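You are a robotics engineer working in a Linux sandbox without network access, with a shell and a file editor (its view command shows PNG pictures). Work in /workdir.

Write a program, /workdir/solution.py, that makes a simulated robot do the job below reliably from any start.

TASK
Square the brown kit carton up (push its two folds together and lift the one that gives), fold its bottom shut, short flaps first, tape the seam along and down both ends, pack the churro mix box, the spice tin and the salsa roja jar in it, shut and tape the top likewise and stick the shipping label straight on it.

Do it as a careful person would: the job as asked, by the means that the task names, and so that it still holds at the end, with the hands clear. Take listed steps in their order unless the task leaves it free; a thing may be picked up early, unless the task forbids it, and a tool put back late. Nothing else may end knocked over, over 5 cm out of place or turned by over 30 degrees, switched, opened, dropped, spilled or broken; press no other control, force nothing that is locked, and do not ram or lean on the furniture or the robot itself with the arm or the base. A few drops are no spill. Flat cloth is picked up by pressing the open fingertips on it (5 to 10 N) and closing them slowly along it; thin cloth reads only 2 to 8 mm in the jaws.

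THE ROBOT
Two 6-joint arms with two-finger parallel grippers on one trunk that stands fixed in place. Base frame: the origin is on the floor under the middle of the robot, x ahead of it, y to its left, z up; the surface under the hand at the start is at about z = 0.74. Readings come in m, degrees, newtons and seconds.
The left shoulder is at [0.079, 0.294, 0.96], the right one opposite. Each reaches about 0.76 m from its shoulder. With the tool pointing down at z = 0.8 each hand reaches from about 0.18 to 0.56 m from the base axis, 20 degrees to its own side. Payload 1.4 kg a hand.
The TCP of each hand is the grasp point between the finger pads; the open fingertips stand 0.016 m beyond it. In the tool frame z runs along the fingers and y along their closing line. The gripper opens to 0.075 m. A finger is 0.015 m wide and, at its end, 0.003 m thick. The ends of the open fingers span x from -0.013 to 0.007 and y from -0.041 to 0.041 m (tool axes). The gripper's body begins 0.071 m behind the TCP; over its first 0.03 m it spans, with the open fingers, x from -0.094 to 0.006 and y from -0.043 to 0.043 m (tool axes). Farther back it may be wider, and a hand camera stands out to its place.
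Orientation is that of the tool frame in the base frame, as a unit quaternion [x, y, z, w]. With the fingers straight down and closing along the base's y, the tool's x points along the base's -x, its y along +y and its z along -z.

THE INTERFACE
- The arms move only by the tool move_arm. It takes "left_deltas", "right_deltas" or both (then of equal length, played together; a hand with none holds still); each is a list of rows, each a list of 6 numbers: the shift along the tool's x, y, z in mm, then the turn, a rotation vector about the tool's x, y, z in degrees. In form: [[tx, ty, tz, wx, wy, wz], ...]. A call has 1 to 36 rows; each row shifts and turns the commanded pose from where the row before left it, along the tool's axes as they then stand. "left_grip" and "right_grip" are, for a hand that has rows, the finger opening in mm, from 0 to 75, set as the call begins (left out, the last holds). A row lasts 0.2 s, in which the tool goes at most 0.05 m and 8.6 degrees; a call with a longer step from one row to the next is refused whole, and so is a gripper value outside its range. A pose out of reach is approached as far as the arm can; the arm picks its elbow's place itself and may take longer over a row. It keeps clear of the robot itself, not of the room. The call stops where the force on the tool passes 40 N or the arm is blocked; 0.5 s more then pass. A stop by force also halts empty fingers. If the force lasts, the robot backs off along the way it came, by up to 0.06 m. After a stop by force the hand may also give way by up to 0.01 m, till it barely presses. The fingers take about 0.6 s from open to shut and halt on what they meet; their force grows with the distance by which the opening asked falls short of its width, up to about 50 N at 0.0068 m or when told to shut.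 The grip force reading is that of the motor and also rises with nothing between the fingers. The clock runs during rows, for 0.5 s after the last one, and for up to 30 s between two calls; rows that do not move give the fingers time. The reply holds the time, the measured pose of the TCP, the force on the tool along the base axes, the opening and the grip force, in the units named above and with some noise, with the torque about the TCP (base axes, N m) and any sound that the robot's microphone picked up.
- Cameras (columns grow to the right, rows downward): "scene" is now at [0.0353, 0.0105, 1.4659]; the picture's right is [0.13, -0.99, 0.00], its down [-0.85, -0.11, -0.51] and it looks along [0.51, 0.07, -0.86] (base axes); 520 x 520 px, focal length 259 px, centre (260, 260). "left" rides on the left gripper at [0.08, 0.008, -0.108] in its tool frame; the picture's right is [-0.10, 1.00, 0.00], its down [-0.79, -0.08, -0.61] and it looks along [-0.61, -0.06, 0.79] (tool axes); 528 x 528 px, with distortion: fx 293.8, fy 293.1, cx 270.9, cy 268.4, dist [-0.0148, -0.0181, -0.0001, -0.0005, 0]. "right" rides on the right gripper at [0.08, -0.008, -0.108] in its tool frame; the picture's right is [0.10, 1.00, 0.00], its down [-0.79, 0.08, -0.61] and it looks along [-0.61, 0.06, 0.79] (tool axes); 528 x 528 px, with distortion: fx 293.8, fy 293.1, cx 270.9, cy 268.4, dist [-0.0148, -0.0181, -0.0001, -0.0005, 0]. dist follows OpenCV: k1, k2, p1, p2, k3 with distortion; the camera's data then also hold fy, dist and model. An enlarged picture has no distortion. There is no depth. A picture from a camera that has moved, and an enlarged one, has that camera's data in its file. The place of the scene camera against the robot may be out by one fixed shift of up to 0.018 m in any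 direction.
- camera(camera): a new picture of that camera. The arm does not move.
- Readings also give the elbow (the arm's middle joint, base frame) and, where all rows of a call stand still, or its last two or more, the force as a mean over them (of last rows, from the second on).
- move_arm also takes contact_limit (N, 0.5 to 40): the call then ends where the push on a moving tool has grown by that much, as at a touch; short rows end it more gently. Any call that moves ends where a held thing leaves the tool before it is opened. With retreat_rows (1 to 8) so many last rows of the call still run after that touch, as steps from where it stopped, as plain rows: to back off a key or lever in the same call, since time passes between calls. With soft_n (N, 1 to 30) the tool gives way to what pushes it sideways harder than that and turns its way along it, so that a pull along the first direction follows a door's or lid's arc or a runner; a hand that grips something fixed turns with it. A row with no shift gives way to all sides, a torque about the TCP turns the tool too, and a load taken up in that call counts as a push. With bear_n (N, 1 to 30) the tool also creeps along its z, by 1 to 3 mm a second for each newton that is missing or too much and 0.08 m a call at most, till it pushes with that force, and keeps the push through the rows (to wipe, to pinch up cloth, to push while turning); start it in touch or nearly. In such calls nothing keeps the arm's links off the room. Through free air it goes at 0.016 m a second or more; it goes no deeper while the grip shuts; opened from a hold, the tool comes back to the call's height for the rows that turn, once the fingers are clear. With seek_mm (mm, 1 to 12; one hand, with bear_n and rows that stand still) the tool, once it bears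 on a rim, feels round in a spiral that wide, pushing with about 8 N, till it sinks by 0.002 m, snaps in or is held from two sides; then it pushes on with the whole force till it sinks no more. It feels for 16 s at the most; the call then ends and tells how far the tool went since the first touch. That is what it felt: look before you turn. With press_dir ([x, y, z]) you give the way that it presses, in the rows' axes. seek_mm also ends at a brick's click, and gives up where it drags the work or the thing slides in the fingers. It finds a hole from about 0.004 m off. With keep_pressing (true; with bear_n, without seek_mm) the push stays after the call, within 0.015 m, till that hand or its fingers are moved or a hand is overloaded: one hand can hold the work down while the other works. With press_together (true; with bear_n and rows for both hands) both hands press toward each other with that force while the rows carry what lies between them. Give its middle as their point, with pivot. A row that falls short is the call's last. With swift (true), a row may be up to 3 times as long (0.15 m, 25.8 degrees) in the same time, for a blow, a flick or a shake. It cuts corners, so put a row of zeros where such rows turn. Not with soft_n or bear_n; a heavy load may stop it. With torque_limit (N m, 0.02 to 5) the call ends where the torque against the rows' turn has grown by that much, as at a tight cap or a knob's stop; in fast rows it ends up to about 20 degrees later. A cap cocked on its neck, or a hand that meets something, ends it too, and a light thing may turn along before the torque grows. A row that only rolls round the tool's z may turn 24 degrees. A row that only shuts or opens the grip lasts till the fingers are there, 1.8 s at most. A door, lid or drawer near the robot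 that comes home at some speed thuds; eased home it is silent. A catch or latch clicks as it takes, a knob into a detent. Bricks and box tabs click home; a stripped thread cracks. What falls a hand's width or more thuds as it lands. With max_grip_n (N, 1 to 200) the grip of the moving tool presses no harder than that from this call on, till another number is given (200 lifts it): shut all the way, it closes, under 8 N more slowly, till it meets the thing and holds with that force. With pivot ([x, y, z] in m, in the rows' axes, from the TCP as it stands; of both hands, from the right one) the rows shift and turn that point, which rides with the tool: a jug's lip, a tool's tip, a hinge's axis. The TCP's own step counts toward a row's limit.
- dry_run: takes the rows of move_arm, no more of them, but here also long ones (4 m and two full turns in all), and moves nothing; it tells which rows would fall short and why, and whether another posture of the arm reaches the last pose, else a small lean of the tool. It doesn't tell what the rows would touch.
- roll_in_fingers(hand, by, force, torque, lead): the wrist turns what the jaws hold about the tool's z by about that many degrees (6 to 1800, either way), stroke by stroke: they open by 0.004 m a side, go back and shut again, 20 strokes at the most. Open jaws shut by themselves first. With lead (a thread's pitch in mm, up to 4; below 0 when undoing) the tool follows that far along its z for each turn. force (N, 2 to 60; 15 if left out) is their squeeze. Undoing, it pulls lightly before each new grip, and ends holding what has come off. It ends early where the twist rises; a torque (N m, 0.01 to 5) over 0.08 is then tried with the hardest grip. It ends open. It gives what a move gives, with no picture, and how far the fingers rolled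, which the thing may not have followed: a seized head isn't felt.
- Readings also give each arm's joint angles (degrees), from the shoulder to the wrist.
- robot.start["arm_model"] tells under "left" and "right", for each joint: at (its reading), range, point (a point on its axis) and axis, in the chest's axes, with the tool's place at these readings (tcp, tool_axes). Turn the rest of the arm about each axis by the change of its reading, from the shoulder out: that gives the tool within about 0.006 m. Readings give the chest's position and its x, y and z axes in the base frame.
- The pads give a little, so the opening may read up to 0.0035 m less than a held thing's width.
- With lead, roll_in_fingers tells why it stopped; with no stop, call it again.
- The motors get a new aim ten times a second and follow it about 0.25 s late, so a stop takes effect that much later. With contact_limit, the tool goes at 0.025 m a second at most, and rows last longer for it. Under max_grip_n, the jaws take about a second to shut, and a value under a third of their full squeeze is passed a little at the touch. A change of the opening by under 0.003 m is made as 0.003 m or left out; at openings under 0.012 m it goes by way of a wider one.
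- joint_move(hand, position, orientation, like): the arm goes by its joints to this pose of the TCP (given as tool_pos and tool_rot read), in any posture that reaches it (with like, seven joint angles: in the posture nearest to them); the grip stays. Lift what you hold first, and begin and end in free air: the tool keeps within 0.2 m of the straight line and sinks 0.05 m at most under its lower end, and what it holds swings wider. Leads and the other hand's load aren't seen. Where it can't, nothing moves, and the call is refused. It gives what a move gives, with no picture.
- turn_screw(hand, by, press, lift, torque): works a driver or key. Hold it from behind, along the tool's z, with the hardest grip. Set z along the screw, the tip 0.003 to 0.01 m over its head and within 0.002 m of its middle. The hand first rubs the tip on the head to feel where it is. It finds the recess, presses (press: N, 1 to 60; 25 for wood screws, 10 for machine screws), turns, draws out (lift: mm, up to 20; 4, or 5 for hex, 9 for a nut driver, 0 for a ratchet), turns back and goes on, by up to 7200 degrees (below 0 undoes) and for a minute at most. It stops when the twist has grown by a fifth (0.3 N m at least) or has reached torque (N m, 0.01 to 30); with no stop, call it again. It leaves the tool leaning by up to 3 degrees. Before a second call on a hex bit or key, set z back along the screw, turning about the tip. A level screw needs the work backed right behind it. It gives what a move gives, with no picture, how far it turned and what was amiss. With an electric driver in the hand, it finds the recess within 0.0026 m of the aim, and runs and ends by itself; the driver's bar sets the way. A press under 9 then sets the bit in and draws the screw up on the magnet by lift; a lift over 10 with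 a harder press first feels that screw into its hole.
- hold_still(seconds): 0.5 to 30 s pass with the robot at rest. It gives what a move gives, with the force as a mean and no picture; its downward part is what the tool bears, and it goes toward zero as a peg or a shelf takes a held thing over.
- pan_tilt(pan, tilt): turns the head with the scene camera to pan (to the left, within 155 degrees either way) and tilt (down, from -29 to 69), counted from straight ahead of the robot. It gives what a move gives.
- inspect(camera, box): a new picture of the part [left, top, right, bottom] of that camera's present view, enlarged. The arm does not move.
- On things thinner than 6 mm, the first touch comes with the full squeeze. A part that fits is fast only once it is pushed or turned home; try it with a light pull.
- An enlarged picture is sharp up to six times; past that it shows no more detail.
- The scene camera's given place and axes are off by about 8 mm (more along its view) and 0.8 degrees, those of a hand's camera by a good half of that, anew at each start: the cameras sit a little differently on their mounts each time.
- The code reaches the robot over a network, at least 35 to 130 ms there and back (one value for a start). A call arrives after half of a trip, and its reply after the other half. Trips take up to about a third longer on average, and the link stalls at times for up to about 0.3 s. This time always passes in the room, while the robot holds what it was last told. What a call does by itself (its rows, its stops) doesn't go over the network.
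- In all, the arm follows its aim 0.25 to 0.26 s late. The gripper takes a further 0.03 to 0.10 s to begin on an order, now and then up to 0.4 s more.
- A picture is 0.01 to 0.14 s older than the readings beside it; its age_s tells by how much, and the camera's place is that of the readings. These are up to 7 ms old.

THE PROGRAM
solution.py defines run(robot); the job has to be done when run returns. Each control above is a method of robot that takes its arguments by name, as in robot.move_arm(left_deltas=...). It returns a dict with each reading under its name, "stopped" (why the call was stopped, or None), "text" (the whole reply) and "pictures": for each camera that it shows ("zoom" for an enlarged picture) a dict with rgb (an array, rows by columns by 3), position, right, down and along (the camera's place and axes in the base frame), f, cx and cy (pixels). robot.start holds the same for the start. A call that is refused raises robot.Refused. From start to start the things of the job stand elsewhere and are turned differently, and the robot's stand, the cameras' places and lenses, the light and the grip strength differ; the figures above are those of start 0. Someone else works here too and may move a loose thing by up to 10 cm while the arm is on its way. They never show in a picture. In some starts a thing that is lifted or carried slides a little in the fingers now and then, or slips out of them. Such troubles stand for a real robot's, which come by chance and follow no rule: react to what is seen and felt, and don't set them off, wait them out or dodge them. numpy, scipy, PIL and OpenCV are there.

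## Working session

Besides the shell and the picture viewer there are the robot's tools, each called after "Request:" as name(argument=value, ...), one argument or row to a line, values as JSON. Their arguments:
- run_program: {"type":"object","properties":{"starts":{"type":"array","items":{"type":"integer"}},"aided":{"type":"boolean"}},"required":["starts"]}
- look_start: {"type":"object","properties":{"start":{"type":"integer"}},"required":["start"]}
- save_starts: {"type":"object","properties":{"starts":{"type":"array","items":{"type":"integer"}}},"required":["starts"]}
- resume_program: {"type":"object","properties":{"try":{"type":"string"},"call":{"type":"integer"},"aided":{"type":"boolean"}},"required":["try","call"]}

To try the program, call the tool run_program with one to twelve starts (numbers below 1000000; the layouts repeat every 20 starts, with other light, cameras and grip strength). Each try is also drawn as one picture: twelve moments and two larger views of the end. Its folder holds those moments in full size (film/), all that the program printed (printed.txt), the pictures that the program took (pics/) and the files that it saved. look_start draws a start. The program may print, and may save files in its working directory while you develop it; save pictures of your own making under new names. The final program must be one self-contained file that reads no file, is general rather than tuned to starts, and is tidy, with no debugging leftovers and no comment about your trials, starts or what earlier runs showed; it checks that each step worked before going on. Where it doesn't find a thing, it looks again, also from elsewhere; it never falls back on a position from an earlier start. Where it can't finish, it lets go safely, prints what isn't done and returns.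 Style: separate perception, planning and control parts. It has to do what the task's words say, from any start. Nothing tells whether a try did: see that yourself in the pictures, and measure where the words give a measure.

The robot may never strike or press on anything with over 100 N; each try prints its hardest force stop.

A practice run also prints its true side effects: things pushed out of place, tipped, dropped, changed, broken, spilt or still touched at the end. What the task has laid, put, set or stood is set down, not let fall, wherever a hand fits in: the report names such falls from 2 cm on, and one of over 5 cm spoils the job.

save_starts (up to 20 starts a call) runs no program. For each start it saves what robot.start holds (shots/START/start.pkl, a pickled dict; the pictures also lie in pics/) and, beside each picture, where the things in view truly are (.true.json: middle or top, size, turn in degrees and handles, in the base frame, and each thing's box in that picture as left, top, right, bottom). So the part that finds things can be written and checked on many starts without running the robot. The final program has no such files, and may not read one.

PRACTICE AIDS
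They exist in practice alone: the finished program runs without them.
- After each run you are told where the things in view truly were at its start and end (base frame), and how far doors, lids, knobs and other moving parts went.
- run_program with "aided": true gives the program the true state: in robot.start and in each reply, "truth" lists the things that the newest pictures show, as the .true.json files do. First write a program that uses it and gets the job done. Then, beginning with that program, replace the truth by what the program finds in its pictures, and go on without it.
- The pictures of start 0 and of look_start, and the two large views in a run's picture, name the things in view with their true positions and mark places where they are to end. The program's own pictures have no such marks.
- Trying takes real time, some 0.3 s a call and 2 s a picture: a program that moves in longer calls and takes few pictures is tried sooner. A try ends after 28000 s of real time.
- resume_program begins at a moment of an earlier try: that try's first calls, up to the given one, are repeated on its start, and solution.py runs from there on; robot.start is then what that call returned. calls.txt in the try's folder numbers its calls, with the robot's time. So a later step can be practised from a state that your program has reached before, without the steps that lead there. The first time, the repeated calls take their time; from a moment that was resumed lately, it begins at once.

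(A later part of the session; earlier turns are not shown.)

```bash
cd /workdir && cat src/54_carton.py
```

```text
# ======================================================================================
# Planning: strokes on the carton
# ======================================================================================

SKID = .007  # so far open, the right hand's lower finger rides on the table and the upper one meets the fold
FOLD_TIPS = {LEFT: fingertip(0, -1), RIGHT: fingertip(SKID, 1)}
SQUEEZE = 7.


def poses_of(aims):
    return np.array([aim.T for aim in aims])


def fold_aim(carton, hand, style, along, up, force=(0, 0), lean=45):
    """A fingertip at a place in the carton's cross-section."""
    tilt, skew = style
    R = rot(Z, skew) @ rot(X, tilt) @ frame(SIDE[hand] * sin(lean) * X - cos(lean) * Z, -Y)
    return Aim(carton.ground @ placed(R, FOLD_TIPS[hand], np.array([along, 0, up])),
               carton.ground[:3, :3] @ [force[0], 0, force[1]], FOLD_TIPS[hand])


def raising(carton, styles, corner, push, slack=0.):
    """Both hands on the two folds at this corner angle, pushed toward each other."""
    fold = np.array([LENGTH / 2, BOARD]) + (BREADTH + slack) * np.array([cos(corner), sin(corner)])
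    force = push * unit(fold + [LENGTH / 2, 0])
    lean = np.interp(corner, [50, 100], [45, 62])
    return {LEFT: fold_aim(carton, LEFT, styles[LEFT], -LENGTH / 2 - slack, .002, (force[0], -3), lean),
            RIGHT: fold_aim(carton, RIGHT, styles[RIGHT], *fold, -force)}


def skidding(carton, styles, off, up, push=0., press=0.):
    """Both hands beside the folds of the flat carton."""
    return {LEFT: fold_aim(carton, LEFT, styles[LEFT], -LENGTH / 2 - off, .002 + up, (push, -press)),
            RIGHT: fold_aim(carton, RIGHT, styles[RIGHT], LENGTH / 2 + BREADTH + off, .007 + up, (-push, -press))}


def squaring_strokes(carton, styles):
    steps = [skidding(carton, styles, .02, up) for up in (.04, 0)] + [raising(carton, styles, c, 0) for c in (30, 70, 100, 135)]
    return {hand: poses_of([step[hand] for step in steps]) for hand in HANDS}


def plan_squaring(carton, table, solids):
    """Where to square the carton, and each hand's tilt and skew."""
    styles = {LEFT: [(tilt, skew) for tilt in (0, 10, 20) for skew in (-15, 0, 15)], RIGHT: [(0, skew) for skew in (-25, -12, 0)]}
    origin = carton.but(place=(0, 0, 0))
    strokes = {hand: np.array([squaring_strokes(origin, dict.fromkeys(HANDS, style))[hand] for style in styles[hand]])
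               for hand in HANDS}
    dislikes = {hand: np.abs(np.array(styles[hand]) - [10 * (hand == LEFT), 0]).sum(1) / 100 for hand in HANDS}
    outline, best = surface_points(origin.faces()), (-9, None, None)
    for place in [carton.place, *itertools.product(np.arange(.34, .51, .03), np.arange(-.14, .05, .03), (-100, -90, -80))]:
        T = planar(*place, 0)
        if min(apply(T, [[-.14, 0, 0], [.29, 0, 0]])[:, 0]) < table[0] + .045 or clearance(apply(T, outline), .012, solids[1:]) < 0:
            continue
        scores = {hand: graded(merit(hand, T @ strokes[hand], hand_balls(0), solids, .005), dislikes[hand]) for hand in HANDS}
        shift = np.linalg.norm((place - carton.place) * [1, 1, .002])
        score = sum(s.max() for s in scores.values()) - 1.5 * shift - .1 * (shift > 0)
        if score > best[0]:
            best = score, carton.but(place=place), {hand: styles[hand][scores[hand].argmax()] for hand in HANDS}
    if best[0] < -3:
        raise Failure("there is no place to square the carton")
    return best[1:]


def sliding_path(start, goal):
    return np.array([planar(*place, TABLE) for place in np.linspace(start.place, goal.place, 4)])


def plan_sliding(start, goal, solids):
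    """The right hand's open fingertips pressed on the flat carton, along its way."""
    styles = list(itertools.product((.03, .075, .12), (-.035, 0), range(0, 360, 30), (-30, -15, 0, 15)))
    grips = np.array([placed(frame(-Z, heading(yaw)) @ rot(Y, lean), fingertip(), np.array([x, y, .012])) for x, y, yaw, lean in styles])
    strokes = sliding_path(start, goal) @ grips[:, None]
    dislikes = np.abs(np.array(styles) - [.075, 0, 0, 0]) @ [3, 3, 0, .01]
    return pick(strokes, merit(RIGHT, strokes, hand_balls(OPEN), solids, .012), dislikes)


def attitudes(directions, rolls=range(0, 360, 30)):
    return np.array([frame(z, Z + .01 * Y) @ rot(Z, roll) for z in directions for roll in rolls])


def cone(axis, angles):
    """Directions at these angles from an axis."""
    axes = frame(axis, np.array([.3, .5, .8]))
    return [axes @ (sin(a) * heading(b) + cos(a) * Z) for a in angles for b in np.arange(0, 360, min(360, 15 / (sin(a) + .01)))]


def touching(hand, strokes, boards, solids, width=0.):
    """The merit of strokes (n, steps, 4, 4) in which only the tips may touch each step's boards."""
    balls = hand_balls(width)
    merits = merit(hand, strokes, balls, solids, .012)
    away = np.linalg.norm(balls[:, None, :3] - [fingertip(width, finger) for finger in (-1, 1)], axis=-1).min(1)
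    body = np.c_[balls[:, :3], balls[:, 3] + np.minimum(.08 * away - .002, .004)][away > .012]
    for k, step in enumerate(boards):
        keep = merits > 0
        middles, radii = arm_balls(hand, inverse(hand, strokes[keep, k])[0], body)
        merits[keep] = np.minimum(merits[keep], .6 + clearance(middles, radii, step) / .008)
    return merits


def at_tips(axes, points, tip=fingertip()):
    """Tool poses (n, steps, 4, 4) with axes (n, steps or 1, 3, 3) that have the tip at the points (steps, 3)."""
    axes = np.broadcast_to(axes, (len(axes), len(points), 3, 3))
    poses = np.broadcast_to(np.eye(4), axes.shape[:2] + (4, 4)).copy()
    poses[..., :3, :3], poses[..., :3, 3] = axes, points - axes @ tip
    return poses


def graded(merits, dislikes):
    return np.where(merits > 0, merits - dislikes, -9)


def pick(strokes, merits, dislikes):
    scores = graded(merits, dislikes)
    return strokes[scores.argmax()], scores.max()


def pick_pair(strokes, scores, balls, enough=.03):
    """The best stroke of each hand among those in which the two arms keep apart, step by step."""
    best, bodies = {}, {}
    for hand in HANDS:
        usable = np.flatnonzero(scores[hand] > -9)
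        if not len(usable):
            return None, -9
        middles, radii = arm_balls(hand, inverse(hand, strokes[hand][usable])[0], balls[hand])
        intrusion = (radii - SIDE[hand] * middles[..., 1]).max(-1).mean(-1)
        chosen = np.union1d(*(np.argsort(weight * intrusion - scores[hand][usable])[:12] for weight in (0, 25)))
        best[hand], bodies[hand] = usable[chosen], (middles[chosen], radii)
    room = np.array([apart((middles, bodies[LEFT][1]), bodies[RIGHT]).min(-1) for middles in bodies[LEFT][0]])
    joint = graded(np.minimum(1.5 * room / enough - .5, 1), 1 - (scores[LEFT][best[LEFT], None] + scores[RIGHT][best[RIGHT]]) / 2)
    chosen = np.unravel_index(joint.argmax(), joint.shape)
    return {hand: strokes[hand][best[hand][k]] for hand, k in zip(HANDS, chosen)}, joint.max()


TURNING_GAP = .06


def turning_path(start, goal, angle):
    """Poses of the carton as it is lifted, rolled about its length and set down."""
    path = [start.T]
    height = TABLE + .165 if angle else start.T[2, 3] + .025
    for t in np.linspace(0, 1, 2 + max(1, abs(angle) // 30)):
        place = start.place + (goal.place - start.place) * t
        middle = start.T[:3, 3] + (goal.T[:3, 3] - start.T[:3, 3]) * t
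        R = rot(Z, place[2] - start.place[2]) @ start.T[:3, :3] @ rot(X, angle * t)
        path.append(pose([*middle[:2], height], R))
    return np.array(path + [pose(goal.T[:3, 3], path[-1][:3, :3])])


def plan_turning(path, solids, loose=False):
    """The left hand's two fingertips turn the carton and keep a loose one square; the right hand's one is its pivot."""
    ends = {hand: apply_all(path, -SIDE[hand] * END * X) for hand in HANDS}
    styles = np.array([(skew, roll) for skew in (-45, -30, -15, 0, 15, 30) for roll in range(0, 360, 15)
                       if abs(sin(roll)) > .7 or not loose])
    grips = np.array([rot(X, roll) @ frame(X, Z) @ rot(Y, skew) for skew, roll in styles])
    left = at_tips(path[:, :3, :3] @ grips[:, None], ends[LEFT])
    yaws = np.array([rot(Z, azimuth(T[:3, 0])) for T in path])
    axes = attitudes(cone(-X, (15, 30, 45, 58)))
    right = at_tips(yaws @ axes[:, None], ends[RIGHT])
    boards = [[solid(T, [2 * END, .25, 2 * FLANK])] for T in path]
    dislikes = np.abs(styles[:, 0]) / 200 + loose * (1 - np.abs(sin(styles[:, 1])))
    found = {LEFT: pick(left, touching(LEFT, left, boards, solids, TURNING_GAP), dislikes),
             RIGHT: pick(right, touching(RIGHT, right, boards, solids), .6 * (1 + axes[:, 0, 2]))}
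    return {hand: poses for hand, (poses, _) in found.items()}, min(score for _, score in found.values())


def on_flap(carton, wall, angle, radius, along=0.):
    """A point on the outside of an upper flap that is folded in by the angle, and the way to push it."""
    out = {"left": -X, "right": X, "front": Y, "back": -Y}[wall]
    hinge = out * LENGTH / 2 + (SHORT_HINGE - LONG_HINGE) * Z if wall in SHORT else out * BREADTH / 2
    normal = out * cos(angle) + Z * sin(angle)
    point = hinge + radius * (Z * cos(angle) - out * sin(angle)) + BOARD * normal + along * (Y if wall in SHORT else X)
    return apply(carton.lid, point), -carton.lid[:3, :3] @ normal


def against_flap(carton, wall, steps, axes, along=0., width=0.):
    """Strokes (n, steps, 4, 4) whose fingers just touch a flap at each angle and radius, the ways to push,
    and how far the tips stay off the flap."""
    points, pushes = map(np.array, zip(*(on_flap(carton, wall, angle, radius, along) for angle, radius in steps)))
    radial = np.array([on_flap(carton, wall, angle, radius + 1, along)[0] for angle, radius in steps]) - points
    strokes = at_tips(axes[:, None], points)
    edges = np.einsum("nij,pj->npi", axes, finger_edges(width) - fingertip())
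    off = np.where(edges @ radial.T < FLAP - np.array(steps)[:, 1], edges @ pushes.T, 0).max(1)
    strokes[..., :3, 3] -= off[..., None] * pushes
    return strokes, pushes, off


FOLDING_GAP, FLAP_RADIUS = .05, .058
BACKING = [(-35, .033), (2, .033)]  # so near its crease, a flap holds the carton against a push from the other side


def folding(*angles):
    return [(angle, FLAP_RADIUS) for angle in angles]


def plan_short_flaps(carton, deepest, solids):
    """Each hand backs and folds its short flap with both fingers, which keeps the carton square."""
    steps = BACKING + folding(-20, 0, 20, 40, 55, 85, 112, deepest)
    strokes, scores, pushes = {}, {}, {}
    boards = [sheets(carton.but(short=max(angle, 0)).faces()) for angle, _ in steps]
    styles = np.array(list(itertools.product(range(10, 50, 8), (-1, 1), (-15, 0, 15), (-8, 0, 8))))
    for hand in HANDS:
        axes = np.array([carton.lid[:3, :3] @ rot(Z, yaw) @ rot(X, roll) @ rot(Y, -SIDE[hand] * lean) @ frame(-Z, side * X)
                         for lean, side, yaw, roll in styles])
        strokes[hand], pushes[hand], off = against_flap(carton, hand, steps, axes, 0, FOLDING_GAP)
        merits = touching(hand, strokes[hand], boards, solids, FOLDING_GAP)
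        scores[hand] = graded(merits, np.abs(styles - [30, 0, 0, 0]) @ [.005, 0, .02, .02] + 20 * off[:, 1])
    poses, score = pick_pair(strokes, scores, dict.fromkeys(HANDS, hand_balls(FOLDING_GAP)))
    return poses, pushes, score


FAR_FLAP = folding(-20, 0, 18, 38, 62, 90)

# The near long flap: its angle, and the left hand's roll about the seam and its opening.
NEAR_FLAP = np.array([(0, 22, .06), (18, 22, .06), (36, 18, .06), (55, 12, .06), (72, 5, .05), (90, 0, .036)])
HOLD_ALONG = -.055


def plan_long_flaps(carton, solids):
    """The right fingertip shuts the far flap while the left hand grips the near one; that hand then shuts it and stands on both."""
    R = carton.lid[:3, :3]

    def boards(far, near):
        return sheets(carton.but(short=90, long=np.maximum([far, near], 0)).faces())

    wanted = R @ unit([-.6, -.1, -1])
    axes = attitudes(cone(wanted, (0, 12, 24, 36)), range(0, 360, 20))
    right, far_pushes, off = against_flap(carton, "front", FAR_FLAP, axes, HOLD_ALONG + .065)
    right_scores = graded(touching(RIGHT, right, [boards(angle, 0) for angle, _ in FAR_FLAP], solids),
                          1 - axes[:, :, 2] @ wanted + 30 * off[:, 2:].max(1))

    points, near_pushes = map(np.array, zip(*(on_flap(carton, "back", angle, FLAP_RADIUS, HOLD_ALONG) for angle in NEAR_FLAP[:, 0])))
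    middle = on_flap(carton, "back", 0, .048, HOLD_ALONG)[0] + BOARD / 2 * near_pushes[0]
    styles = np.array(list(itertools.product((10, 20, 30, 40), (-1, 1), (-10, 0, 10, 20))))
    left = np.array([[pose(middle, R @ rot(Y, -lean) @ frame(-Z, side * X))]
                     + [placed(R @ rot(X, roll) @ rot(Z, yaw) @ rot(Y, -lean) @ frame(-Z, side * X), fingertip(width, side), point)
                        for (_, roll, width), point in zip(NEAR_FLAP, points)] for lean, side, yaw in styles])
    left_boards = [boards(0, 0)] + [boards(90, angle) for angle in NEAR_FLAP[:3, 0]]
    left_scores = graded(touching(LEFT, left, left_boards, solids, NEAR_FLAP[0, 2]), np.abs(styles - [30, -1, 0]) @ [.01, .1, .005])

    count = len(FAR_FLAP)
    steps = np.arange(count + len(NEAR_FLAP))
    poses, score = pick_pair({LEFT: left[:, np.maximum(steps - count + 1, 0)], RIGHT: right[:, np.minimum(steps, count - 1)]},
                             {LEFT: left_scores, RIGHT: right_scores}, {LEFT: hand_balls(NEAR_FLAP[0, 2]), RIGHT: hand_balls(0)})
    return poses and ((poses[RIGHT][:count], far_pushes), poses[LEFT][0], (poses[LEFT][count:], near_pushes)), score


def gun_pose(roller, way, elevation):
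    """The upright gun with its roller at a point; at elevation 0 the handle leads along the way."""
    u = -(way * cos(elevation) + Z * sin(elevation))
    v = Z * cos(elevation) - way * sin(elevation)
    return placed(np.c_[u, v, np.cross(u, v)], ROLLER, roller)


BEND = np.pi / 2 * ROLLER_RADIUS  # the roller's way round an edge
TAIL = END + BEND + .052  # where the tape begins and ends
FIRST_WALL, LAST_WALL = 112, 2  # the gun's elevation on the right and on the left wall
TAPING_GRASP = gun_grasp(1, -11)


def on_seam(carton, along, elevation, off=0.):
    """The gun with its roller on the tape's way, counted from the middle toward the left end, and the way to press."""
    past = abs(along) - END
    angle = 90 * np.clip(past / BEND, 0, 1)
    normal = -np.sign(along) * sin(angle) * X + cos(angle) * Z
    touch = np.array([-np.clip(along, -END, END), 0, BOARD - max(past - BEND, 0)])
    roller = apply(carton.lid, touch + (ROLLER_RADIUS + off) * normal)
    return gun_pose(roller, -carton.lid[:3, 0], elevation), -carton.lid[:3, :3] @ normal


def plan_taping(carton, solids):
    """The left hand's hold on the top while the roller is on the left wall, its score, and the merit of the gun's way."""
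    steps = [(END + BEND, LAST_WALL, .012), (TAIL, LAST_WALL), (-TAIL, FIRST_WALL, .03), (-END, 105, .012), (0, 90),
             (END / 2, 45), (TAIL + .015, 65, .04)]
    poses = np.array([on_seam(carton, *step)[0] @ TAPING_GRASP for step in steps])
    balls = np.vstack([hand_balls(gripped_width(GUN)), thing_balls(GUN, inv(TAPING_GRASP))])
    axes = attitudes(cone(-Z, (0, 12, 24, 36, 45)))
    spots = np.array(list(itertools.product((-.03, 0, .03), (-.04, 0, .04), [BOARD])))
    holds = np.concatenate([at_tips(axes[:, None], apply(carton.lid, [spot])) for spot in spots])
    merits = touching(LEFT, holds, [sheets(carton.but(short=90, long=90).faces())], solids)
    middles, radii = arm_balls(RIGHT, inverse(RIGHT, poses[:2])[0], balls)
    usable = merits > 0
    room = apart(arm_balls(LEFT, inverse(LEFT, holds[usable, 0])[0], hand_balls(0)), (middles.reshape(-1, 3), np.tile(radii, 2)))
    merits[usable] = np.minimum(merits[usable], room / .03 - .4)
    dislikes = (1 + holds[:, 0, 2, 2]) + np.repeat(2 * spots[:, 0] + .06 + 2 * np.abs(spots[:, 1]), len(axes))
    return *pick(holds[:, 0], merits, dislikes), merit(RIGHT, poses[None], balls, solids)[0]
```

```bash
cd /workdir && cat src/60_rig.py src/70_bench.py
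```

```text
# ======================================================================================
# Control: the robot, moved in true (calibrated) poses
# ======================================================================================

ROW_TIME, ROW_SHIFT, ROW_TURN, ROWS_A_CALL = .2, .048, 8.2, 36


class Stopped(Failure):
    """The robot ended a move early."""


class Load:
    """What a hand carries: its name, its pose in the tool frame, its weight and where that acts."""

    def __init__(self, name, T, weight=0., middle=(0, 0, 0)):
        self.name, self.T, self.weight, self.middle = name, T, weight, apply(T, middle)


class Rig:
    def __init__(self, robot, room):
        self.robot, self.room, self.calibration = robot, room, Calibration()
        self.reply, self.read_poses, self.readings, self.widths = {}, {}, {}, {}
        self.read(robot.start)
        self.commanded = dict(self.read_poses)
        self.aims = {hand: Aim(self.tool(hand)) for hand in HANDS}
        self.openings = dict(self.widths)
        self.loads = {hand: None for hand in HANDS}
        self.scene = robot.start["pictures"]["scene"]

    def read(self, reply):
        self.reply = reply
        for hand in HANDS:
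            self.read_poses[hand] = pose(reply[hand + "_tool_pos"], Rotation.from_quat(reply[hand + "_tool_rot"]).as_matrix())
            self.readings[hand] = np.delete(reply[hand + "_joint angles"], 2)
            exact = inverse(hand, self.read_poses[hand])[0]
            if np.abs(exact - self.readings[hand]).max() < .5:
                self.readings[hand] = exact
            self.widths[hand] = reply[hand + "_gripper_width"]

    def angles(self, hand):
        return self.readings[hand] + self.calibration.offsets[hand]

    def tool(self, hand):
        return forward(hand, self.angles(hand))

    def balls(self, hand, width=None):
        load = self.loads[hand]
        carried = thing_balls(load.name, load.T) if load else NO_BALLS
        return np.vstack([hand_balls(self.widths[hand] if width is None else width), carried])

    def body(self, hand):
        return arm_balls(hand, self.angles(hand), self.balls(hand))

    def recalibrate(self, calibration):
        self.calibration = calibration
        self.aims = {hand: Aim(self.tool(hand)) for hand in HANDS}

    def command_for(self, hand, q, aim=None):
        """The pose to command so that the arm comes to rest at the true angles q."""
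        ahead = q - self.calibration.offsets[hand]
        if self.loads[hand]:
            ahead = ahead + give(hand, q, self.loads[hand].middle, self.loads[hand].weight * Z)
        if aim is not None and aim.force.any():
            ahead = ahead + give(hand, q, aim.at, aim.force)
        return forward(hand, np.clip(ahead, LIMITS[:, 0] + .5, LIMITS[:, 1] - .5))

    def send(self, commands, openings=None, **options):
        """Plays lists of commanded poses, one per row."""
        count = max(len(poses) for poses in commands.values())
        for first in range(0, count, ROWS_A_CALL):
            call = dict(options)
            for hand, poses in commands.items():
                rows = []
                for k in range(first, min(count, first + ROWS_A_CALL)):
                    target = poses[min(k, len(poses) - 1)]
                    step = inv(self.commanded[hand]) @ target
                    rows.append(np.r_[1000 * step[:3, 3], rotation_vector(step[:3, :3])].tolist())
                    self.commanded[hand] = target
                call[hand + "_deltas"] = rows
                if first == 0 and hand in (openings or {}):
                    self.openings[hand] = openings[hand]
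                    call[hand + "_grip"] = 1000 * float(openings[hand])
            self.read(self.robot.move_arm(**call))
            if self.reply["stopped"]:
                for hand in commands:
                    self.commanded[hand], self.aims[hand] = self.read_poses[hand], Aim(self.tool(hand))
                raise Stopped(self.reply["stopped"])

    def stroke(self, paths, speed=.12, turning=35, openings=None, wait=0., **options):
        """Takes the hands through their lists of aims or poses, in step and in straight lines."""
        paths = {hand: [a if isinstance(a, Aim) else Aim(a) for a in path] for hand, path in paths.items()}
        commands = {hand: [] for hand in paths}
        last, aims = dict(self.commanded), dict(self.aims)

        def command(hand, aim):
            q, margin = inverse(hand, aim.T)
            if margin < -15:
                raise Failure(f"a pose is out of the {hand} arm's reach")
            return self.command_for(hand, q, aim)

        for k in range(max(len(path) for path in paths.values())):
            goals = {hand: path[min(k, len(path) - 1)] for hand, path in paths.items()}
            ends = {hand: command(hand, aim) for hand, aim in goals.items()}
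            spans = np.array([gap(last[hand], ends[hand]) for hand in paths]).max(0)
            count = max(1, int(np.ceil((spans / [speed, turning]).max() / ROW_TIME - .1)))
            for hand in paths:
                drift = inv(command(hand, aims[hand])) @ last[hand]
                for t in np.arange(1, count + 1) / count:
                    commands[hand].append(command(hand, aims[hand].toward(goals[hand], t)) @ between(drift, np.eye(4), t))
            last.update(ends)
            aims.update(goals)
        self.aims = aims
        rest = round(wait / ROW_TIME)
        self.send(self.paced({hand: poses + poses[-1:] * rest for hand, poses in commands.items()}), openings, **options)

    def paced(self, commands, factor=1):
        """Splits the rows that are too long."""
        result = {hand: [] for hand in commands}
        last = dict(self.commanded)
        for poses in zip(*commands.values()):
            spans = np.array([gap(last[hand], T) for hand, T in zip(commands, poses)]).max(0)
            count = int((spans / [ROW_SHIFT, ROW_TURN]).max() / factor) + 1
            for hand, T in zip(commands, poses):
                result[hand] += [between(last[hand], T, (k + 1) / count) for k in range(count)]
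                last[hand] = T
        return result

    def grip(self, openings, wait=.4, **options):
        self.send({hand: [self.commanded[hand]] * max(1, round(wait / ROW_TIME)) for hand in openings}, openings, **options)

    def pause(self, seconds):
        while seconds > .4:
            self.read(self.robot.hold_still(seconds=min(seconds, 30.)))
            seconds -= 30

    def travel(self, goals, openings=None, ignoring=()):
        """Brings the hands to their poses through free air, together where they can."""
        openings = openings or {}
        solids = self.room.without(*ignoring)
        balls = {hand: self.balls(hand, max(self.widths[hand], openings.get(hand, 0))) for hand in HANDS}
        targets = {}
        for hand, T in goals.items():
            targets[hand], margin = inverse(hand, T)
            if margin < 0:
                raise Failure(f"a pose is out of the {hand} arm's reach")
        for order in itertools.permutations(goals):
            at, routes = {hand: self.angles(hand) for hand in HANDS}, {}
            try:
                for hand in order:
                    other = arm_balls(OTHER[hand], at[OTHER[hand]], balls[OTHER[hand]])
                    routes[hand] = find_route(hand, at[hand], targets[hand], balls[hand], solids, other)
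                    at[hand] = targets[hand]
                break
            except Failure:
                if order[-1] == next(iter(goals)):
                    raise
        pace = 1 if any(self.loads[hand] for hand in goals) else 2
        rows = {hand: self.timed(hand, route, pace) for hand, route in routes.items()}
        if len(rows) == 2:
            first, second = order
            for delay in range(len(rows[first]) + 1):
                timing = {first: rows[first], second: rows[second][:1] * delay + rows[second]}
                count = max(len(q) for q in timing.values())
                timing = {hand: np.array(q + q[-1:] * (count - len(q))) for hand, q in timing.items()}
                if apart(*(arm_balls(hand, timing[hand], balls[hand]) for hand in HANDS)).min() > .03:
                    break
            rows = timing
        commands = {hand: [self.command_for(hand, q) for q in angles[1:]] for hand, angles in rows.items()}
        self.aims.update({hand: Aim(T) for hand, T in goals.items()})
        self.send(self.paced(commands, pace), openings, **({"swift": True} if pace > 1 else {}))

    @staticmethod
    def timed(hand, route, pace):
        """The joint angles at each row of a route, slower around its corners."""
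        rows = [route[0]]
        for a, b in zip(route, route[1:]):
            tools = forward(hand, np.linspace(a, b, 9))
            span = max((np.array(gap(p, q)) / [ROW_SHIFT, ROW_TURN]).max() for p, q in zip(tools, tools[1:])) * 8.3
            steps = np.ones(int(span / pace) + 1 + (pace > 1))
            steps[[0, -1]] = 1 / pace
            rows += [a + (b - a) * t for t in np.cumsum(steps) / steps.sum()]
        return rows

    def settle(self, *hands, within=.002):
        """Moves hands that stand in free air by what they still lack to their aims."""
        commands = {}
        for hand in hands:
            lack = self.aims[hand].T @ inv(self.tool(hand))
            distance, angle = gap(self.aims[hand].T, self.tool(hand))
            if distance > within or angle > 1.5:
                commands[hand] = [lack @ self.commanded[hand]]
        if commands:
            self.send(self.paced(commands))

    def lag(self, hand):
        """From where the aimed point of the tool is to where it should be."""
        aim = self.aims[hand]
        return apply(aim.T, aim.at) - apply(self.tool(hand), aim.at)

    def exerted(self, hand):
        """The force that the aimed point of the tool exerts, judged by the yielding of the joints."""
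        aim = self.aims[hand]
        return aim.force + np.linalg.solve(compliance(hand, self.angles(hand), aim.at), self.lag(hand))

    def heard(self, sound):
        return any(sound in line.partition("heard:")[2] for line in self.reply["text"].splitlines())

    def lacking(self, hand, push):
        """The force along the push that would take up the hand's lag in that direction."""
        return self.lag(hand) @ push / (push @ compliance(hand, self.angles(hand), self.aims[hand].at) @ push)

    def face_table(self):
        """Turns the head, where the scene camera rides on it, to the middle of the table."""
        if "head pan, tilt" in self.robot.start:
            self.read(self.robot.pan_tilt(pan=-15, tilt=57))
            self.scene = self.robot.camera(camera="scene")["pictures"]["scene"]

    def view(self, camera, around=None, bare=()):
        """A new view; the scene camera's is enlarged to the given points. What a bare hand holds is not masked."""
        if around is None:
            picture = self.robot.camera(camera=camera)["pictures"][camera]
        else:
            whole = View("scene", self.scene, picture_pose(self.scene) @ self.calibration.errors["scene"])
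            uv, size = whole.project(around), np.array(whole.rgb.shape[1::-1])
            low, high = np.clip(uv.min(0), 0, size - 60), np.clip(uv.max(0), 60, size)
            picture = self.robot.inspect(camera="scene", box=[int(c) for c in (*low, *high)])["pictures"]["zoom"]
        view = View(camera, picture, picture_pose(picture))
        view.readings = dict(self.readings)
        view.mount = view.T if camera == "scene" else inv(self.read_poses[camera]) @ view.T
        view.T = self.calibration.camera_pose(view)
        for hand in HANDS:
            view.hide(*(arm_balls(hand, self.angles(hand), hand_balls(self.widths[hand])) if hand in bare else self.body(hand)))
        if camera == "scene" and np.linalg.norm(view.T[:2, 3]) > .2:
            view.hide(np.linspace([0, 0, .6], [0, 0, 1.45], 30), np.full(30, .035))
            view.hide(np.array([[.03, y, 1.47] for y in (-.05, 0, .05)]), np.full(3, .06))
        return view


# ======================================================================================
# Control: keeping track of the things on the table, and carrying them
# ======================================================================================

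SURE = .4  # the least fit at which a thing counts as seen


class Bench:
    def __init__(self, robot):
        self.room = Room()
        self.rig = Rig(robot, self.room)
        self.table = None
        self.carton = None
        self.poses, self.homes = {}, {}

    def rest(self, *hands):
        self.rig.travel({hand: rest_pose(hand) for hand in hands})

    def overview(self):
        return [self.rig.view("scene", CORNERS * [.3, .24, .04] + [.5, y, TABLE + .04]) for y in (.25, -.17, -.6)]

    def survey(self):
        """Finds all things and calibrates the arms and cameras on them."""
        rig, room = self.rig, self.room
        room.solids["unknown"] = UNKNOWN
        rig.face_table()
        rig.travel({hand: rest_pose(hand) for hand in HANDS}, dict.fromkeys(HANDS, OPEN))
        views = self.overview()
        self.table, (carton, fit) = find_table(views), find_flat_carton(views)
        if fit < .2:
            raise Failure("the flat carton is not to be seen")
        carton = carton.place
        found = {name: find_thing(views, name, whereabouts(name, carton, self.table)) for name in SHAPES}
        looks = [look_poses(hand, apply(planar(*carton, TABLE), [.075 - .11 * SIDE[hand], 0, 0]), room.without(), 5)
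                 for hand in HANDS]
        for poses in zip(*looks):
            rig.travel(dict(zip(HANDS, poses)))
            views += [rig.view(hand) for hand in HANDS]
        calibration, carton, places, share = calibrate(views, carton, {n: p for n, (p, q) in found.items() if q > SURE})
        if share < .6:
            raise Failure("the cameras do not agree on the things' places")
        rig.recalibrate(calibration)
        self.table = find_table(views[:3])
        room.solids[LEAFLET] = leaflet_solids(find_leaflet(views[:3], carton)[0])
        self.note_carton(Carton(carton, corner=FLAT))
        for name in SHAPES:
            place, fit = fit_thing(views, name, places[name], (.003, .003, 2)) if name in places else (None, 0)
            if fit < SURE:
                place, fit = find_thing(views, name, whereabouts(name, carton, self.table))
            if fit < SURE * .7:
                raise Failure(f"the {name} is not to be seen")
            self.note(name, resting(name, *place))
        room.solids["feeder"] = [solid(self.poses[LABEL], FEEDER_SIZE, FEEDER_MIDDLE)]
        del room.solids["unknown"]
        self.homes = dict(self.poses)

    def note(self, name, T):
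        self.poses[name], self.room.solids[name] = T, thing_solids(name, T)

    def note_carton(self, carton):
        self.carton, self.room.solids["carton"] = carton, sheets(carton.faces())

    def see_carton(self, spread=(.02, .02, 8), **free):
        """Measures the carton with the scene camera."""
        middle = self.carton.T[:3, 3]
        carton, fit = fit_carton([self.rig.view("scene", middle + CORNERS * [.2, .22, .1])], self.carton, spread, **free)
        if fit > .2:
            self.note_carton(carton)
        return fit

    def confirm(self, name, views):
        """Whether the views show the thing about where it was; if so, its pose is refined."""
        place, fit = fit_thing(views, name, place_of(self.poses[name]), (.012, .012, 8))
        if fit > SURE:
            self.note(name, resting(name, *place))
        return fit > SURE

    def find_again(self, name):
        self.rest(*HANDS)
        place, fit = find_thing(self.overview(), name, on_table(self.table))
        if fit < SURE:
            raise Failure(f"the {name} is not to be seen")
        self.note(name, resting(name, *place))

    def take(self, hand, name, grasp):
        """Picks a thing up; false if it is not where it was or is missed."""
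        rig = self.rig
        rig.travel({hand: backed(self.poses[name] @ grasp, APPROACH)}, {hand: OPEN})
        if not self.confirm(name, [rig.view(hand)]):
            return False
        at = self.poses[name] @ grasp
        rig.stroke({hand: [backed(at, .045), at]}, wait=.2)
        if gap(rig.tool(hand), at)[0] < .012:
            rig.grip({hand: 0}, max_grip_n=SQUEEZES[name])
            if abs(rig.widths[hand] - gripped_width(name)) < .006:
                del self.room.solids[name]
                rig.loads[hand] = Load(name, inv(rig.tool(hand)) @ self.poses[name], WEIGHTS[name], ROLL * (name == GUN))
                rig.stroke({hand: [shifted(at, (.05 if name == GUN else .02) * Z)]})
                return True
        rig.grip({hand: OPEN})
        rig.stroke({hand: [backed(at, APPROACH)]})
        return False

    def put(self, hand, goal):
        """Sets what the hand holds down at the goal and backs away."""
        rig, load = self.rig, self.rig.loads[hand]
        at = goal @ inv(load.T)
        rig.travel({hand: shifted(at, (.04 if load.name == GUN else .02) * Z)})
        rig.stroke({hand: [shifted(at, -.002 * Z)]}, speed=.08)
        rig.loads[hand] = None
        rig.stroke({hand: [at]})
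        rig.grip({hand: OPEN})
        self.note(load.name, rig.tool(hand) @ load.T)
        self.note(load.name, resting(load.name, *place_of(self.poses[load.name])))
        rig.stroke({hand: [backed(at, APPROACH)]}, speed=.2)

    def carry(self, name, goals, costs, hands=HANDS):
        """Carries a thing to the best of the goals."""
        for _ in range(3):
            hand, grasp, goal = plan_transfer(name, self.poses[name], goals, costs, self.room.without(name), hands)
            self.make_way(hand)
            if self.take(hand, name, grasp):
                return self.put(hand, goal)
            self.find_again(name)
        raise Failure(f"the {name} could not be picked up")

    def make_way(self, hand):
        """Sends the other hand to its rest."""
        if gap(self.rig.tool(OTHER[hand]), rest_pose(OTHER[hand]))[0] > .05:
            self.rest(OTHER[hand])
```

```bash
cd /workdir && cat src/75_roller.py src/80_job.py; cat lib/harness.py; cat dev/x6.py; cat build.sh mk.sh
```

```text
# ======================================================================================
# Control: the tape gun's roller
# ======================================================================================

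LAYING = 6.5  # the force with which tape is rolled on


class Roller:
    """Guides the roller along the tape's way. Sight and touch tell by how much it is off its reckoned place."""

    def __init__(self, rig, carton):
        self.rig, self.carton = rig, carton
        self.error, self.doubt = np.zeros(3), .012 ** 2 * np.eye(3)
        self.drag = 0.

    def learn(self, direction, value, noise):
        gain = self.doubt @ direction / (direction @ self.doubt @ direction + noise ** 2)
        self.error = self.error + gain * (value - self.error @ direction)
        self.doubt = self.doubt - np.outer(gain, direction @ self.doubt)

    def sight(self):
        """Measures the gun with the scene camera; false if its hub is hidden."""
        gun = self.rig.tool(RIGHT) @ self.rig.loads[RIGHT].T
        view = self.rig.view("scene", apply(gun, HUB) + .06 * CORNERS, bare=[RIGHT])
        values, directions, fit = find_hub(view, gun)
        if fit > SURE:
            for direction, value in zip(directions, values):
                self.learn(direction, value, .002)
        return fit > SURE

    def aim(self, along, elevation, off=0., force=0., drag=0.):
        gun, push = on_seam(self.carton, along, elevation, off)
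        held = self.rig.loads[RIGHT].T
        way = np.cross(push, gun[:3, 2])
        return Aim(shifted(gun, -self.error) @ inv(held), force * push + drag * way, apply(held, ROLLER))

    def glide(self, *steps, speed=.12):
        """Takes the roller through places (along, elevation, off) without pressing."""
        self.rig.stroke({RIGHT: [self.aim(*step) for step in steps]}, speed=speed)

    def bear(self, along, elevation, force=LAYING, rolling=True):
        """Rolls to the place under the force, or comes down on it; true if tape was heard to run."""
        rig = self.rig
        rig.stroke({RIGHT: [self.aim(along, elevation, 0, force, rolling * self.drag)]}, speed=.1)
        gun, push = on_seam(self.carton, along, elevation)
        exerted = rig.exerted(RIGHT)
        self.doubt = self.doubt + .003 ** 2 * np.outer(push, push)
        if exerted @ push > 1.5:
            self.learn(push, (self.error + rig.lag(RIGHT)) @ push, .001)
        self.drag = np.clip(exerted @ np.cross(push, gun[:3, 2]), -1.5, 2.5)
        return rig.heard("rip")

    def stick(self, start, end, elevation):
        """Presses tape on a wall and rolls it on; true if it took."""
        ran = self.bear(start, elevation, rolling=False)
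        if not ran:
            ran = self.bear(start, elevation, LAYING + 1.5, rolling=False)
        return self.bear(end, elevation) or ran


# ======================================================================================
# Control: the steps of the job
# ======================================================================================

def in_step(steps):
    """From a list of aims for both hands to a list for each hand."""
    return {hand: [step[hand] for step in steps] for hand in HANDS}


class Job(Bench):
    def fixtures(self):
        return self.room.without("carton", GUN, *GOODS)

    def clear(self, swept, names):
        """Moves things out of the swept part of the table."""
        for name in names:
            balls, start = thing_balls(name, self.poses[name]), self.poses[name]
            if swept.distance(balls[:, :3], balls[:, 3]) < .004:
                goals = free_places(name, start[:2, 3], self.table, self.room.without(name, "table"), swept, .35)
                costs = np.array([np.dot(gap(goal, start), [2, 1 / 300]) - 4 * goal[1, 3] * (name != GUN) for goal in goals])
                best = np.argsort(costs)[:500]
                self.carry(name, goals[best], costs[best])

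    def stage_gun(self, grasp, swept):
        """Lays the gun clear of the swept part, so that it can be taken with the grasp for taping."""
        start, solids = self.poses[GUN], self.room.without(GUN)
        balls = thing_balls(GUN, start)
        if handling(RIGHT, start[None], grasp[None], solids)[0, 0] < .3 or swept.distance(balls[:, :3], balls[:, 3]) < .004:
            goals = free_places(GUN, start[:2, 3], self.table, solids[1:], swept, .3)
            goals = goals[handling(RIGHT, goals, grasp[None], solids)[:, 0] > .5]
            self.carry(GUN, goals, np.array([np.dot(gap(goal, start), [2, 1 / 200]) for goal in goals]), [RIGHT])

    def slide_flat(self, goal):
        """Draws the flat carton to the goal under the right hand's fingertips."""
        rig = self.rig
        for _ in range(3):
            if np.linalg.norm((self.carton.place - goal.place) * [1, 1, .002]) < .018:
                return
            self.make_way(RIGHT)
            poses, score = plan_sliding(self.carton, goal, self.room.without("carton"))
            if score <= -9:
                raise Failure("the flat carton is out of reach")
            force = 6 * (.4 * unit(poses[-1][:3, 3] - poses[0][:3, 3]) - Z)
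            rig.travel({RIGHT: shifted(poses[0], .03 * Z)}, {RIGHT: OPEN})
            rig.stroke({RIGHT: [poses[0], Aim(poses[0], -6 * Z), *(Aim(T, force) for T in poses[1:]),
                                poses[-1], shifted(poses[-1], .03 * Z)]}, speed=.08)
            rig.travel({RIGHT: shifted(rest_pose(RIGHT), .1 * Y)})
            self.note_carton(goal)
            self.see_carton((.08, .08, 30))

    def square(self, styles):
        """Pushes the folds together, lifts the right one and bends the corners past square until they stay so."""
        rig, carton = self.rig, self.carton
        rig.travel({hand: aim.T for hand, aim in skidding(carton, styles, .02, .04).items()}, {LEFT: 0, RIGHT: SKID})
        rig.stroke(in_step([skidding(carton, styles, .02, 0, 0, 3)]), speed=.08)
        steps = [skidding(carton, styles, 0, 0, push, 3) for push in (0, 5, 8, 13)]
        for step, up, push in zip(steps[2:], (.04, .05), (8, 13)):
            step[RIGHT] = fold_aim(carton, RIGHT, styles[RIGHT], .257, up, (-push, 0))
        rig.stroke(in_step(steps), speed=.04)
        rig.stroke(in_step([raising(carton, styles, 35, 13), raising(carton, styles, 50, 9)]), speed=.06)
        if np.linalg.norm(np.subtract(*(apply(rig.tool(hand), FOLD_TIPS[hand]) for hand in HANDS))) > .348:
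            raise Failure("the carton did not open")
        rig.stroke(in_step([raising(carton, styles, *step) for step in ((70, 5), (90, 3), (112, 3), (130, 3))]), speed=.08)
        rig.pause(5)
        steps = [raising(carton, styles, corner, 0, .018) for corner in (115, 95, 70)]
        rig.stroke(in_step(steps), speed=.15)
        self.note_carton(Carton(carton.place))
        self.see_carton(corner=8)
        rig.stroke({hand: [backed(aim.T, .04)] for hand, aim in steps[-1].items()})

    def turn(self, goal, angle):
        """Takes the carton by its ends, rolls it about its length and sets it down at the goal."""
        rig, path = self.rig, turning_path(self.carton, goal, angle)
        poses, score = plan_turning(path, self.room.without("carton"), goal.stance == ON_FLAPS)
        if score <= -9:
            raise Failure("no way to turn the carton")

        def aims(k, off=0., squeeze=0.):
            return {hand: Aim(shifted(poses[hand][k], -SIDE[hand] * off * path[k][:3, 0]), SIDE[hand] * squeeze * path[k][:3, 0])
                    for hand in HANDS}

        rig.travel({hand: aim.T for hand, aim in aims(0, .025).items()}, {LEFT: TURNING_GAP, RIGHT: 0})
        rig.stroke(in_step([aims(0), aims(0, 0, SQUEEZE)]), speed=.05)
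        rig.stroke(in_step([aims(k, 0, SQUEEZE) for k in range(1, len(path))]), speed=.1)
        rig.stroke(in_step([aims(-1), aims(-1, .03)]), speed=.06)
        self.note_carton(goal)
        self.see_carton((.03, .03, 12), corner=4)

    def fold(self, hand, poses, pushes, force, backing, widths=None, finger=0):
        """Folds a flap from its first touch on with the force that it takes; `backing` aims the other hand against that."""
        rig, before = self.rig, [(poses[0], 0., pushes[0], 0)]
        for k in range(1, len(poses)):
            steps = before + [(poses[k], force, pushes[k], k)]
            rig.stroke({hand: [Aim(T, f * (push - .15 * Z), fingertip(widths[n], finger) if finger else fingertip()) for T, f, push, n in steps],
                        OTHER[hand]: [backing(-f * push * [1, 1, 0]) for _, f, push, _ in steps]},
                       speed=.1, openings={hand: widths[k]} if finger else None)
            force, before = np.clip(force + .8 * rig.lacking(hand, pushes[k]), 3, 12), []
        return force

    def fold_short_flaps(self, deepest, seconds):
        """Creases the short flaps one after the other, then bends both past level until they stay level."""
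        rig = self.rig
        poses, pushes, score = plan_short_flaps(self.carton, deepest, self.room.without("carton"))
        if score <= -9:
            raise Failure("no way to fold the short flaps")
        rig.travel({LEFT: poses[LEFT][0], RIGHT: poses[RIGHT][2]}, dict.fromkeys(HANDS, FOLDING_GAP))
        forces = {RIGHT: self.fold(RIGHT, poses[RIGHT][3:7], pushes[RIGHT][3:7], 4.5, lambda level: Aim(poses[LEFT][1], level))}

        def holding(level):
            return Aim(poses[RIGHT][6], level + max(.9 * forces[RIGHT] - level @ pushes[RIGHT][6], 0) / pushes[RIGHT][6][2] * Z)

        rig.stroke({LEFT: [poses[LEFT][1], poses[LEFT][2]], RIGHT: [holding(0 * Z)]})
        forces[LEFT] = self.fold(LEFT, poses[LEFT][3:7], pushes[LEFT][3:7], forces[RIGHT], holding)
        force = np.mean(list(forces.values()))
        for k in (7, 8, 9, 9):
            rig.stroke({hand: [Aim(poses[hand][k], force * pushes[hand][k])] for hand in HANDS}, speed=.1)
            force = np.clip(force + .8 * np.mean([rig.lacking(hand, pushes[hand][k]) for hand in HANDS]), 2, 8)
        rig.pause(seconds)
        rig.stroke({hand: [*poses[hand][[8, 7, 6, 4]], shifted(poses[hand][4], .04 * Z)] for hand in HANDS}, speed=.15)
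        self.note_carton(self.carton.but(short=90))

    def shut_long_flaps(self):
        """Folds the far long flap, then the near one; the left hand stays on both of them."""
        rig = self.rig
        plan, score = plan_long_flaps(self.carton, self.room.without("carton"))
        if score <= -9:
            raise Failure("no way to fold the long flaps")
        (far, far_pushes), grip, (near, near_pushes) = plan
        rig.travel({LEFT: shifted(grip, .065 * Z), RIGHT: far[0]}, {LEFT: NEAR_FLAP[0, 2], RIGHT: 0})
        rig.stroke({LEFT: [grip]})
        rig.grip({LEFT: .001}, max_grip_n=200)
        force = self.fold(RIGHT, far[1:], far_pushes[1:], 6.5, lambda level: Aim(grip, level - 5 * Z))
        rig.stroke({LEFT: [grip], RIGHT: [Aim(far[-1], -20 * Z)]})
        rig.grip({LEFT: NEAR_FLAP[0, 2]})
        finger = np.sign(near[0][:3, 1] @ -near_pushes[0])
        self.fold(LEFT, near, near_pushes, force, lambda level: Aim(far[-1], .75 * level - 20 * Z), NEAR_FLAP[:, 2], finger)
        rig.stroke({LEFT: [Aim(near[-1], -17 * Z)], RIGHT: [backed(far[-1], .05)]}, speed=.1)
        self.note_carton(self.carton.but(long=90))

    def tape(self):
        """Runs one strip up the right wall, along the seam and down the left wall, and cuts it."""
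        rig = self.rig
        self.see_carton((.012, .012, 8))
        roller = Roller(rig, self.carton)
        rig.travel({RIGHT: roller.aim(-TAIL, FIRST_WALL, .035).T})
        roller.sight()
        roller.glide((-TAIL, FIRST_WALL, .012))
        brink = END + BEND + .012
        if not roller.stick(-TAIL, -brink, FIRST_WALL):
            raise Failure("the tape did not take on the right wall")
        roller.glide((-brink, FIRST_WALL), (-END - BEND, 110, .008), (-END - BEND / 2, 106, .012), (-END + .016, 100, .012))
        roller.bear(-END + .016, 100, rolling=False)
        roller.bear(-.065, 95)
        roller.bear(-.02, 92)
        self.lift_left()
        for along, elevation in ((.02, 68), (.06, 40), (END - .014, LAST_WALL)):
            roller.bear(along, elevation)
        roller.glide((END - .014, LAST_WALL), (END + BEND / 2, LAST_WALL, .012), (brink, LAST_WALL, .012))
        hold, score, _ = plan_taping(self.carton, self.room.without("carton"))
        if score <= -9:
            raise Failure("no way to hold the carton against the roller")
        rig.travel({LEFT: shifted(hold, .03 * Z)}, {LEFT: 0})
        rig.stroke({LEFT: [hold, Aim(hold, -16 * Z)]})
        if not roller.stick(brink, TAIL, LAST_WALL):
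            raise Failure("the tape did not take on the left wall")
        roller.glide((TAIL, LAST_WALL), (TAIL + .01, LAST_WALL, .008))
        self.lift_left()
        roller.glide((TAIL + .015, 40, .008), (TAIL + .015, 65, .02), (TAIL + .015, 65, .05))

    def lift_left(self):
        hold = self.rig.aims[LEFT].T
        self.rig.stroke({LEFT: [hold, shifted(hold, .04 * Z)]}, speed=.15)
        self.rest(LEFT)
"""dev harness: logging, checkpoints for resume"""
import os,re,sys,time,pickle,contextlib,traceback,glob
import numpy as np, cv2
from core import *
np.set_printoptions(precision=3,suppress=True,linewidth=200)
class Spy:
    def __init__(s,robot,n=0): s.r=robot;s.start=robot.start;s.Refused=robot.Refused;s.n=n;s.truth={};s.clock=0;s.see(robot.start)
    def see(s,rep):
        s.clock=rep.get('clock',s.clock)
        t=rep.get('truth') or []
        if isinstance(t,dict): t=t.get('things',[])
        for x in t: s.truth[x['name']]=x
    def __getattr__(s,name):
        f=getattr(s.r,name)
        def call(**k):
            try: rep=f(**k)
            finally: s.n+=1
            s.see(rep)
            if rep.get('stopped'): print('  !stopped',name,rep['stopped'])
            return rep
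        return call
SPY=None;DRY=False
def start_no():
    m=re.search(r'start(\d+)',os.getcwd());return int(m.group(1)) if m else -1
def say(*a): print(f'[{SPY.n} {SPY.clock:.0f}s]',*a)
def save(job,tag):
    r=job.rig.robot;job.rig.robot=None
    pickle.dump((job,SPY.n,SPY.truth),open(f'ck_{tag}.pkl','wb'));job.rig.robot=r;say('checkpoint',tag)
def load(path):
    job,SPY.n,SPY.truth=pickle.load(open(path,'rb'));job.rig.robot=SPY;job.rig.read(SPY.start) if 'left_tool_pos' in SPY.start else None;return job
def snap(job,p,r=.2,tag=''):
    v=job.rig.view('scene',CORNERS*r*[1,1,.5]+p);cv2.imwrite(f'snap_{SPY.n:03d}{tag}.png',v.rgb[...,::-1]);return v
def tr(name,*keys):
    t=SPY.truth.get(name)
    return t and [t.get(k) for k in keys or ('centre','yaw','tilt')]
def flaps(end):
    return [SPY.truth.get(f'brown kit carton {w} {end} flap',{}).get('now') for w in WALLS]
def corner():
    for k,t in SPY.truth.items():
        if 'left wall' in k: return t['now']
        if 'back wall' in k: return 180-t['now']
def main(robot,body):
    global SPY
    SPY=Spy(robot)
    with open('log.txt','w',buffering=1) as f, contextlib.redirect_stdout(f):
        try: body(SPY)
        except Exception: traceback.print_exc(limit=-4,file=f)
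        say('end')
TRACE=None
def n0(v): return '['+' '.join('%.0f'%x if x is not None else '-' for x in v)+']'
def trace(job):
    """logs every move to trace.txt"""
    global TRACE
    TRACE=open('trace.txt','a',buffering=1);send=Rig.send
    def logged(rig,commands,*a,**k):
        names=[f.name for f in traceback.extract_stack()[:-1] if f.name not in('send','logged','main','run','<module>')][-3:]
        try: send(rig,commands,*a,**k)
        finally:
            G=job.carton.ground[:3,:3] if job.carton else np.eye(3);t=''
            for h in commands:
                A=rig.aims[h];t+=f" {h[0].upper()} lag{n0((apply(rig.tool(h),A.at)-apply(A.T,A.at))@G*1e3)} F{n0(np.array(rig.reply[h+'_contact_force'])@G)} w{rig.widths[h]*1e3:.0f}"
            c=tr('brown kit carton');end='top' if job.carton and job.carton.stance==ON_BOTTOM else 'bottom'
            snd=' '.join(re.findall(r'[^.\n]*(?:heard|ound:|microphone)[^.\n]*',rig.reply['text']))
            if c: t+=f" | {n0(np.array(c[0])*1e3)} {c[1]:.0f} {c[2]} c{corner() or 0:.0f} {n0(flaps(end))}"
            print(f"{SPY.n} {SPY.clock:.0f}s {'/'.join(names)}{t} {snd} {rig.reply['stopped'] or ''}",file=TRACE)
    Rig.send=logged
def hsnap(job,hand,tag='h'): cv2.imwrite(f'snap_{SPY.n+1:03d}{tag}.png',job.rig.view(hand).rgb[...,::-1])
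def true_carton(job):
    t=tr('brown kit carton');c=job.carton;yaw=c.place[2]+wrap(t[1]-c.place[2],180);p=np.array(t[0])[:2]
    n=heading(yaw+90)[:2];p=p+.077*n*np.sign((c.place[:2]-p)@n);return c.but(place=(p[0],p[1],yaw))
def true_gun(job):
    """corrects the load pose by the truth (gun not flat)"""
    rig=job.rig;g=SPY.truth['red tape gun'];T=rig.tool(RIGHT)@rig.loads[RIGHT].T;h,c=apply(inv(T),[g['handles'][0],g['centre']])
    a=unit([.094,.017,0]);b=unit(c-h);ax=np.cross(a,b);D=pose(h,turn(np.degrees(ax)));say('gun error',n0(h*1e3),n0(np.degrees(ax)));rig.loads[RIGHT].T=rig.loads[RIGHT].T@D
def look_at(hand,target,facing,solids,other,dist=(.45,.65)):
    r=np.random.default_rng(0);S=unit(r.normal(0,1,(20000,3)));S=S[(S@facing<-.25)&(S[:,2]<-.1)&(S[:,0]<.35)]
    P=np.array([placed(frame(s,unit(r.normal(0,1,3)))@frame(unit([-.7,0,.79]),X).T,EYE,target-r.uniform(*dist)*s) for s in S]);m=merit(hand,P[:,None],hand_balls(OPEN),solids,.03);P,S=P[m>.5],S[m>.5]
    d=apart(arm_balls(hand,inverse(hand,P)[0],hand_balls(OPEN)),other);k=np.argmax(np.minimum(d,.05)*20-.5*np.abs(S@facing+.65));say('look',S[k],d[k]);return P[k]
def hzoom(job,hand,p,r):
    rig=job.rig
    if not hasattr(rig,'hv') or hand not in rig.hv: rig.hv={hand:rig.view(hand)}
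    v=rig.hv[hand];v.readings=dict(rig.readings);v.T=rig.calibration.camera_pose(v);uv=v.project(np.array([p]))[0];d=np.linalg.norm(p-v.T[:3,3]);k=int(293*r/d);uv=np.clip(uv,k,527-k)
    pic=rig.robot.inspect(camera=hand,box=[int(uv[0]-k),int(uv[1]-k),int(uv[0]+k),int(uv[1]+k)])['pictures']['zoom'];cv2.imwrite(f'snap_{SPY.n:03d}h.png',pic['rgb'][...,::-1])
def watch(job):
    """logs the roller's steps"""
    for name in ('bear','glide','sight'):
        def wrapd(r,*a,f=getattr(Roller,name),name=name,**k):
            out=f(r,*a,**k);rig=r.rig;c=r.carton;G=rig.tool(RIGHT)@rig.loads[RIGHT].T;g=SPY.truth.get('red tape gun');t=''
            if g:
                tc=true_carton(job);h,m=np.array(g['handles'][0]),np.array(g['centre']);d=m-apply(G,[.094,.017,0]);t=n0(apply(inv(tc.lid),apply(G,ROLLER)+d+(d-(h-G[:3,3]))*1.4)*1e3)+' box'+n0((tc.place-c.place)*[1e3,1e3,1])
            say(name,np.round(a[-1] if name=='glide' else a,3),out,'at',n0(apply(inv(c.lid),apply(G,ROLLER)+r.error)*1e3),'true',t,'F',n0(rig.exerted(RIGHT)@c.lid[:3,:3]),'e',n0(r.error@c.lid[:3,:3]*1e3));return out
        setattr(Roller,name,wrapd)
def ends(job):
    rig=job.rig;c=job.carton
    for h in HANDS:
        rig.travel({h:look_at(h,apply(c.lid,[-END*SIDE[h],0,-.02]),-SIDE[h]*c.lid[:3,0],job.room.without(),rig.body(OTHER[h]),(.25,.4))},{h:OPEN});hsnap(job,h,h[0]);job.rest(h)
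    snap(job,c.lid[:3,3])
def body(robot,s=None):
    b=load('/workdir/runs/031_start42/ck_held.pkl');trace(b);watch(b);rig=b.rig;home=b.poses[GUN];print(list(robot.start))
    b.see_carton();say('take',b.take(RIGHT,GUN,TAPING_GRASP));save(b,'gun')
    b.tape();save(b,'taped');snap(b,b.carton.lid[:3,3])
    b.put(RIGHT,home);b.see_carton();ends(b);save(b,'down')
    goal=Carton((.42,-.08,-90),ON_BOTTOM)
    sc={a:plan_turning(turning_path(b.carton,goal,a),b.room.without('carton'))[1] for a in (180,-180)};say(sc)
    b.turn(goal,max(sc,key=sc.get));say('flipped',b.carton.place,true_carton(b).place,flaps('top'));save(b,'flipped')
#!/bin/sh
/workdir/mk.sh
( echo "import sys; sys.path.insert(0,'/workdir/lib')"; echo "from harness import *"; cat $1; echo; echo "def run(robot): main(robot, body)" ) > /workdir/solution.py
#!/bin/sh
cat /workdir/src/[0-9]*.py > /workdir/lib/core.py
```

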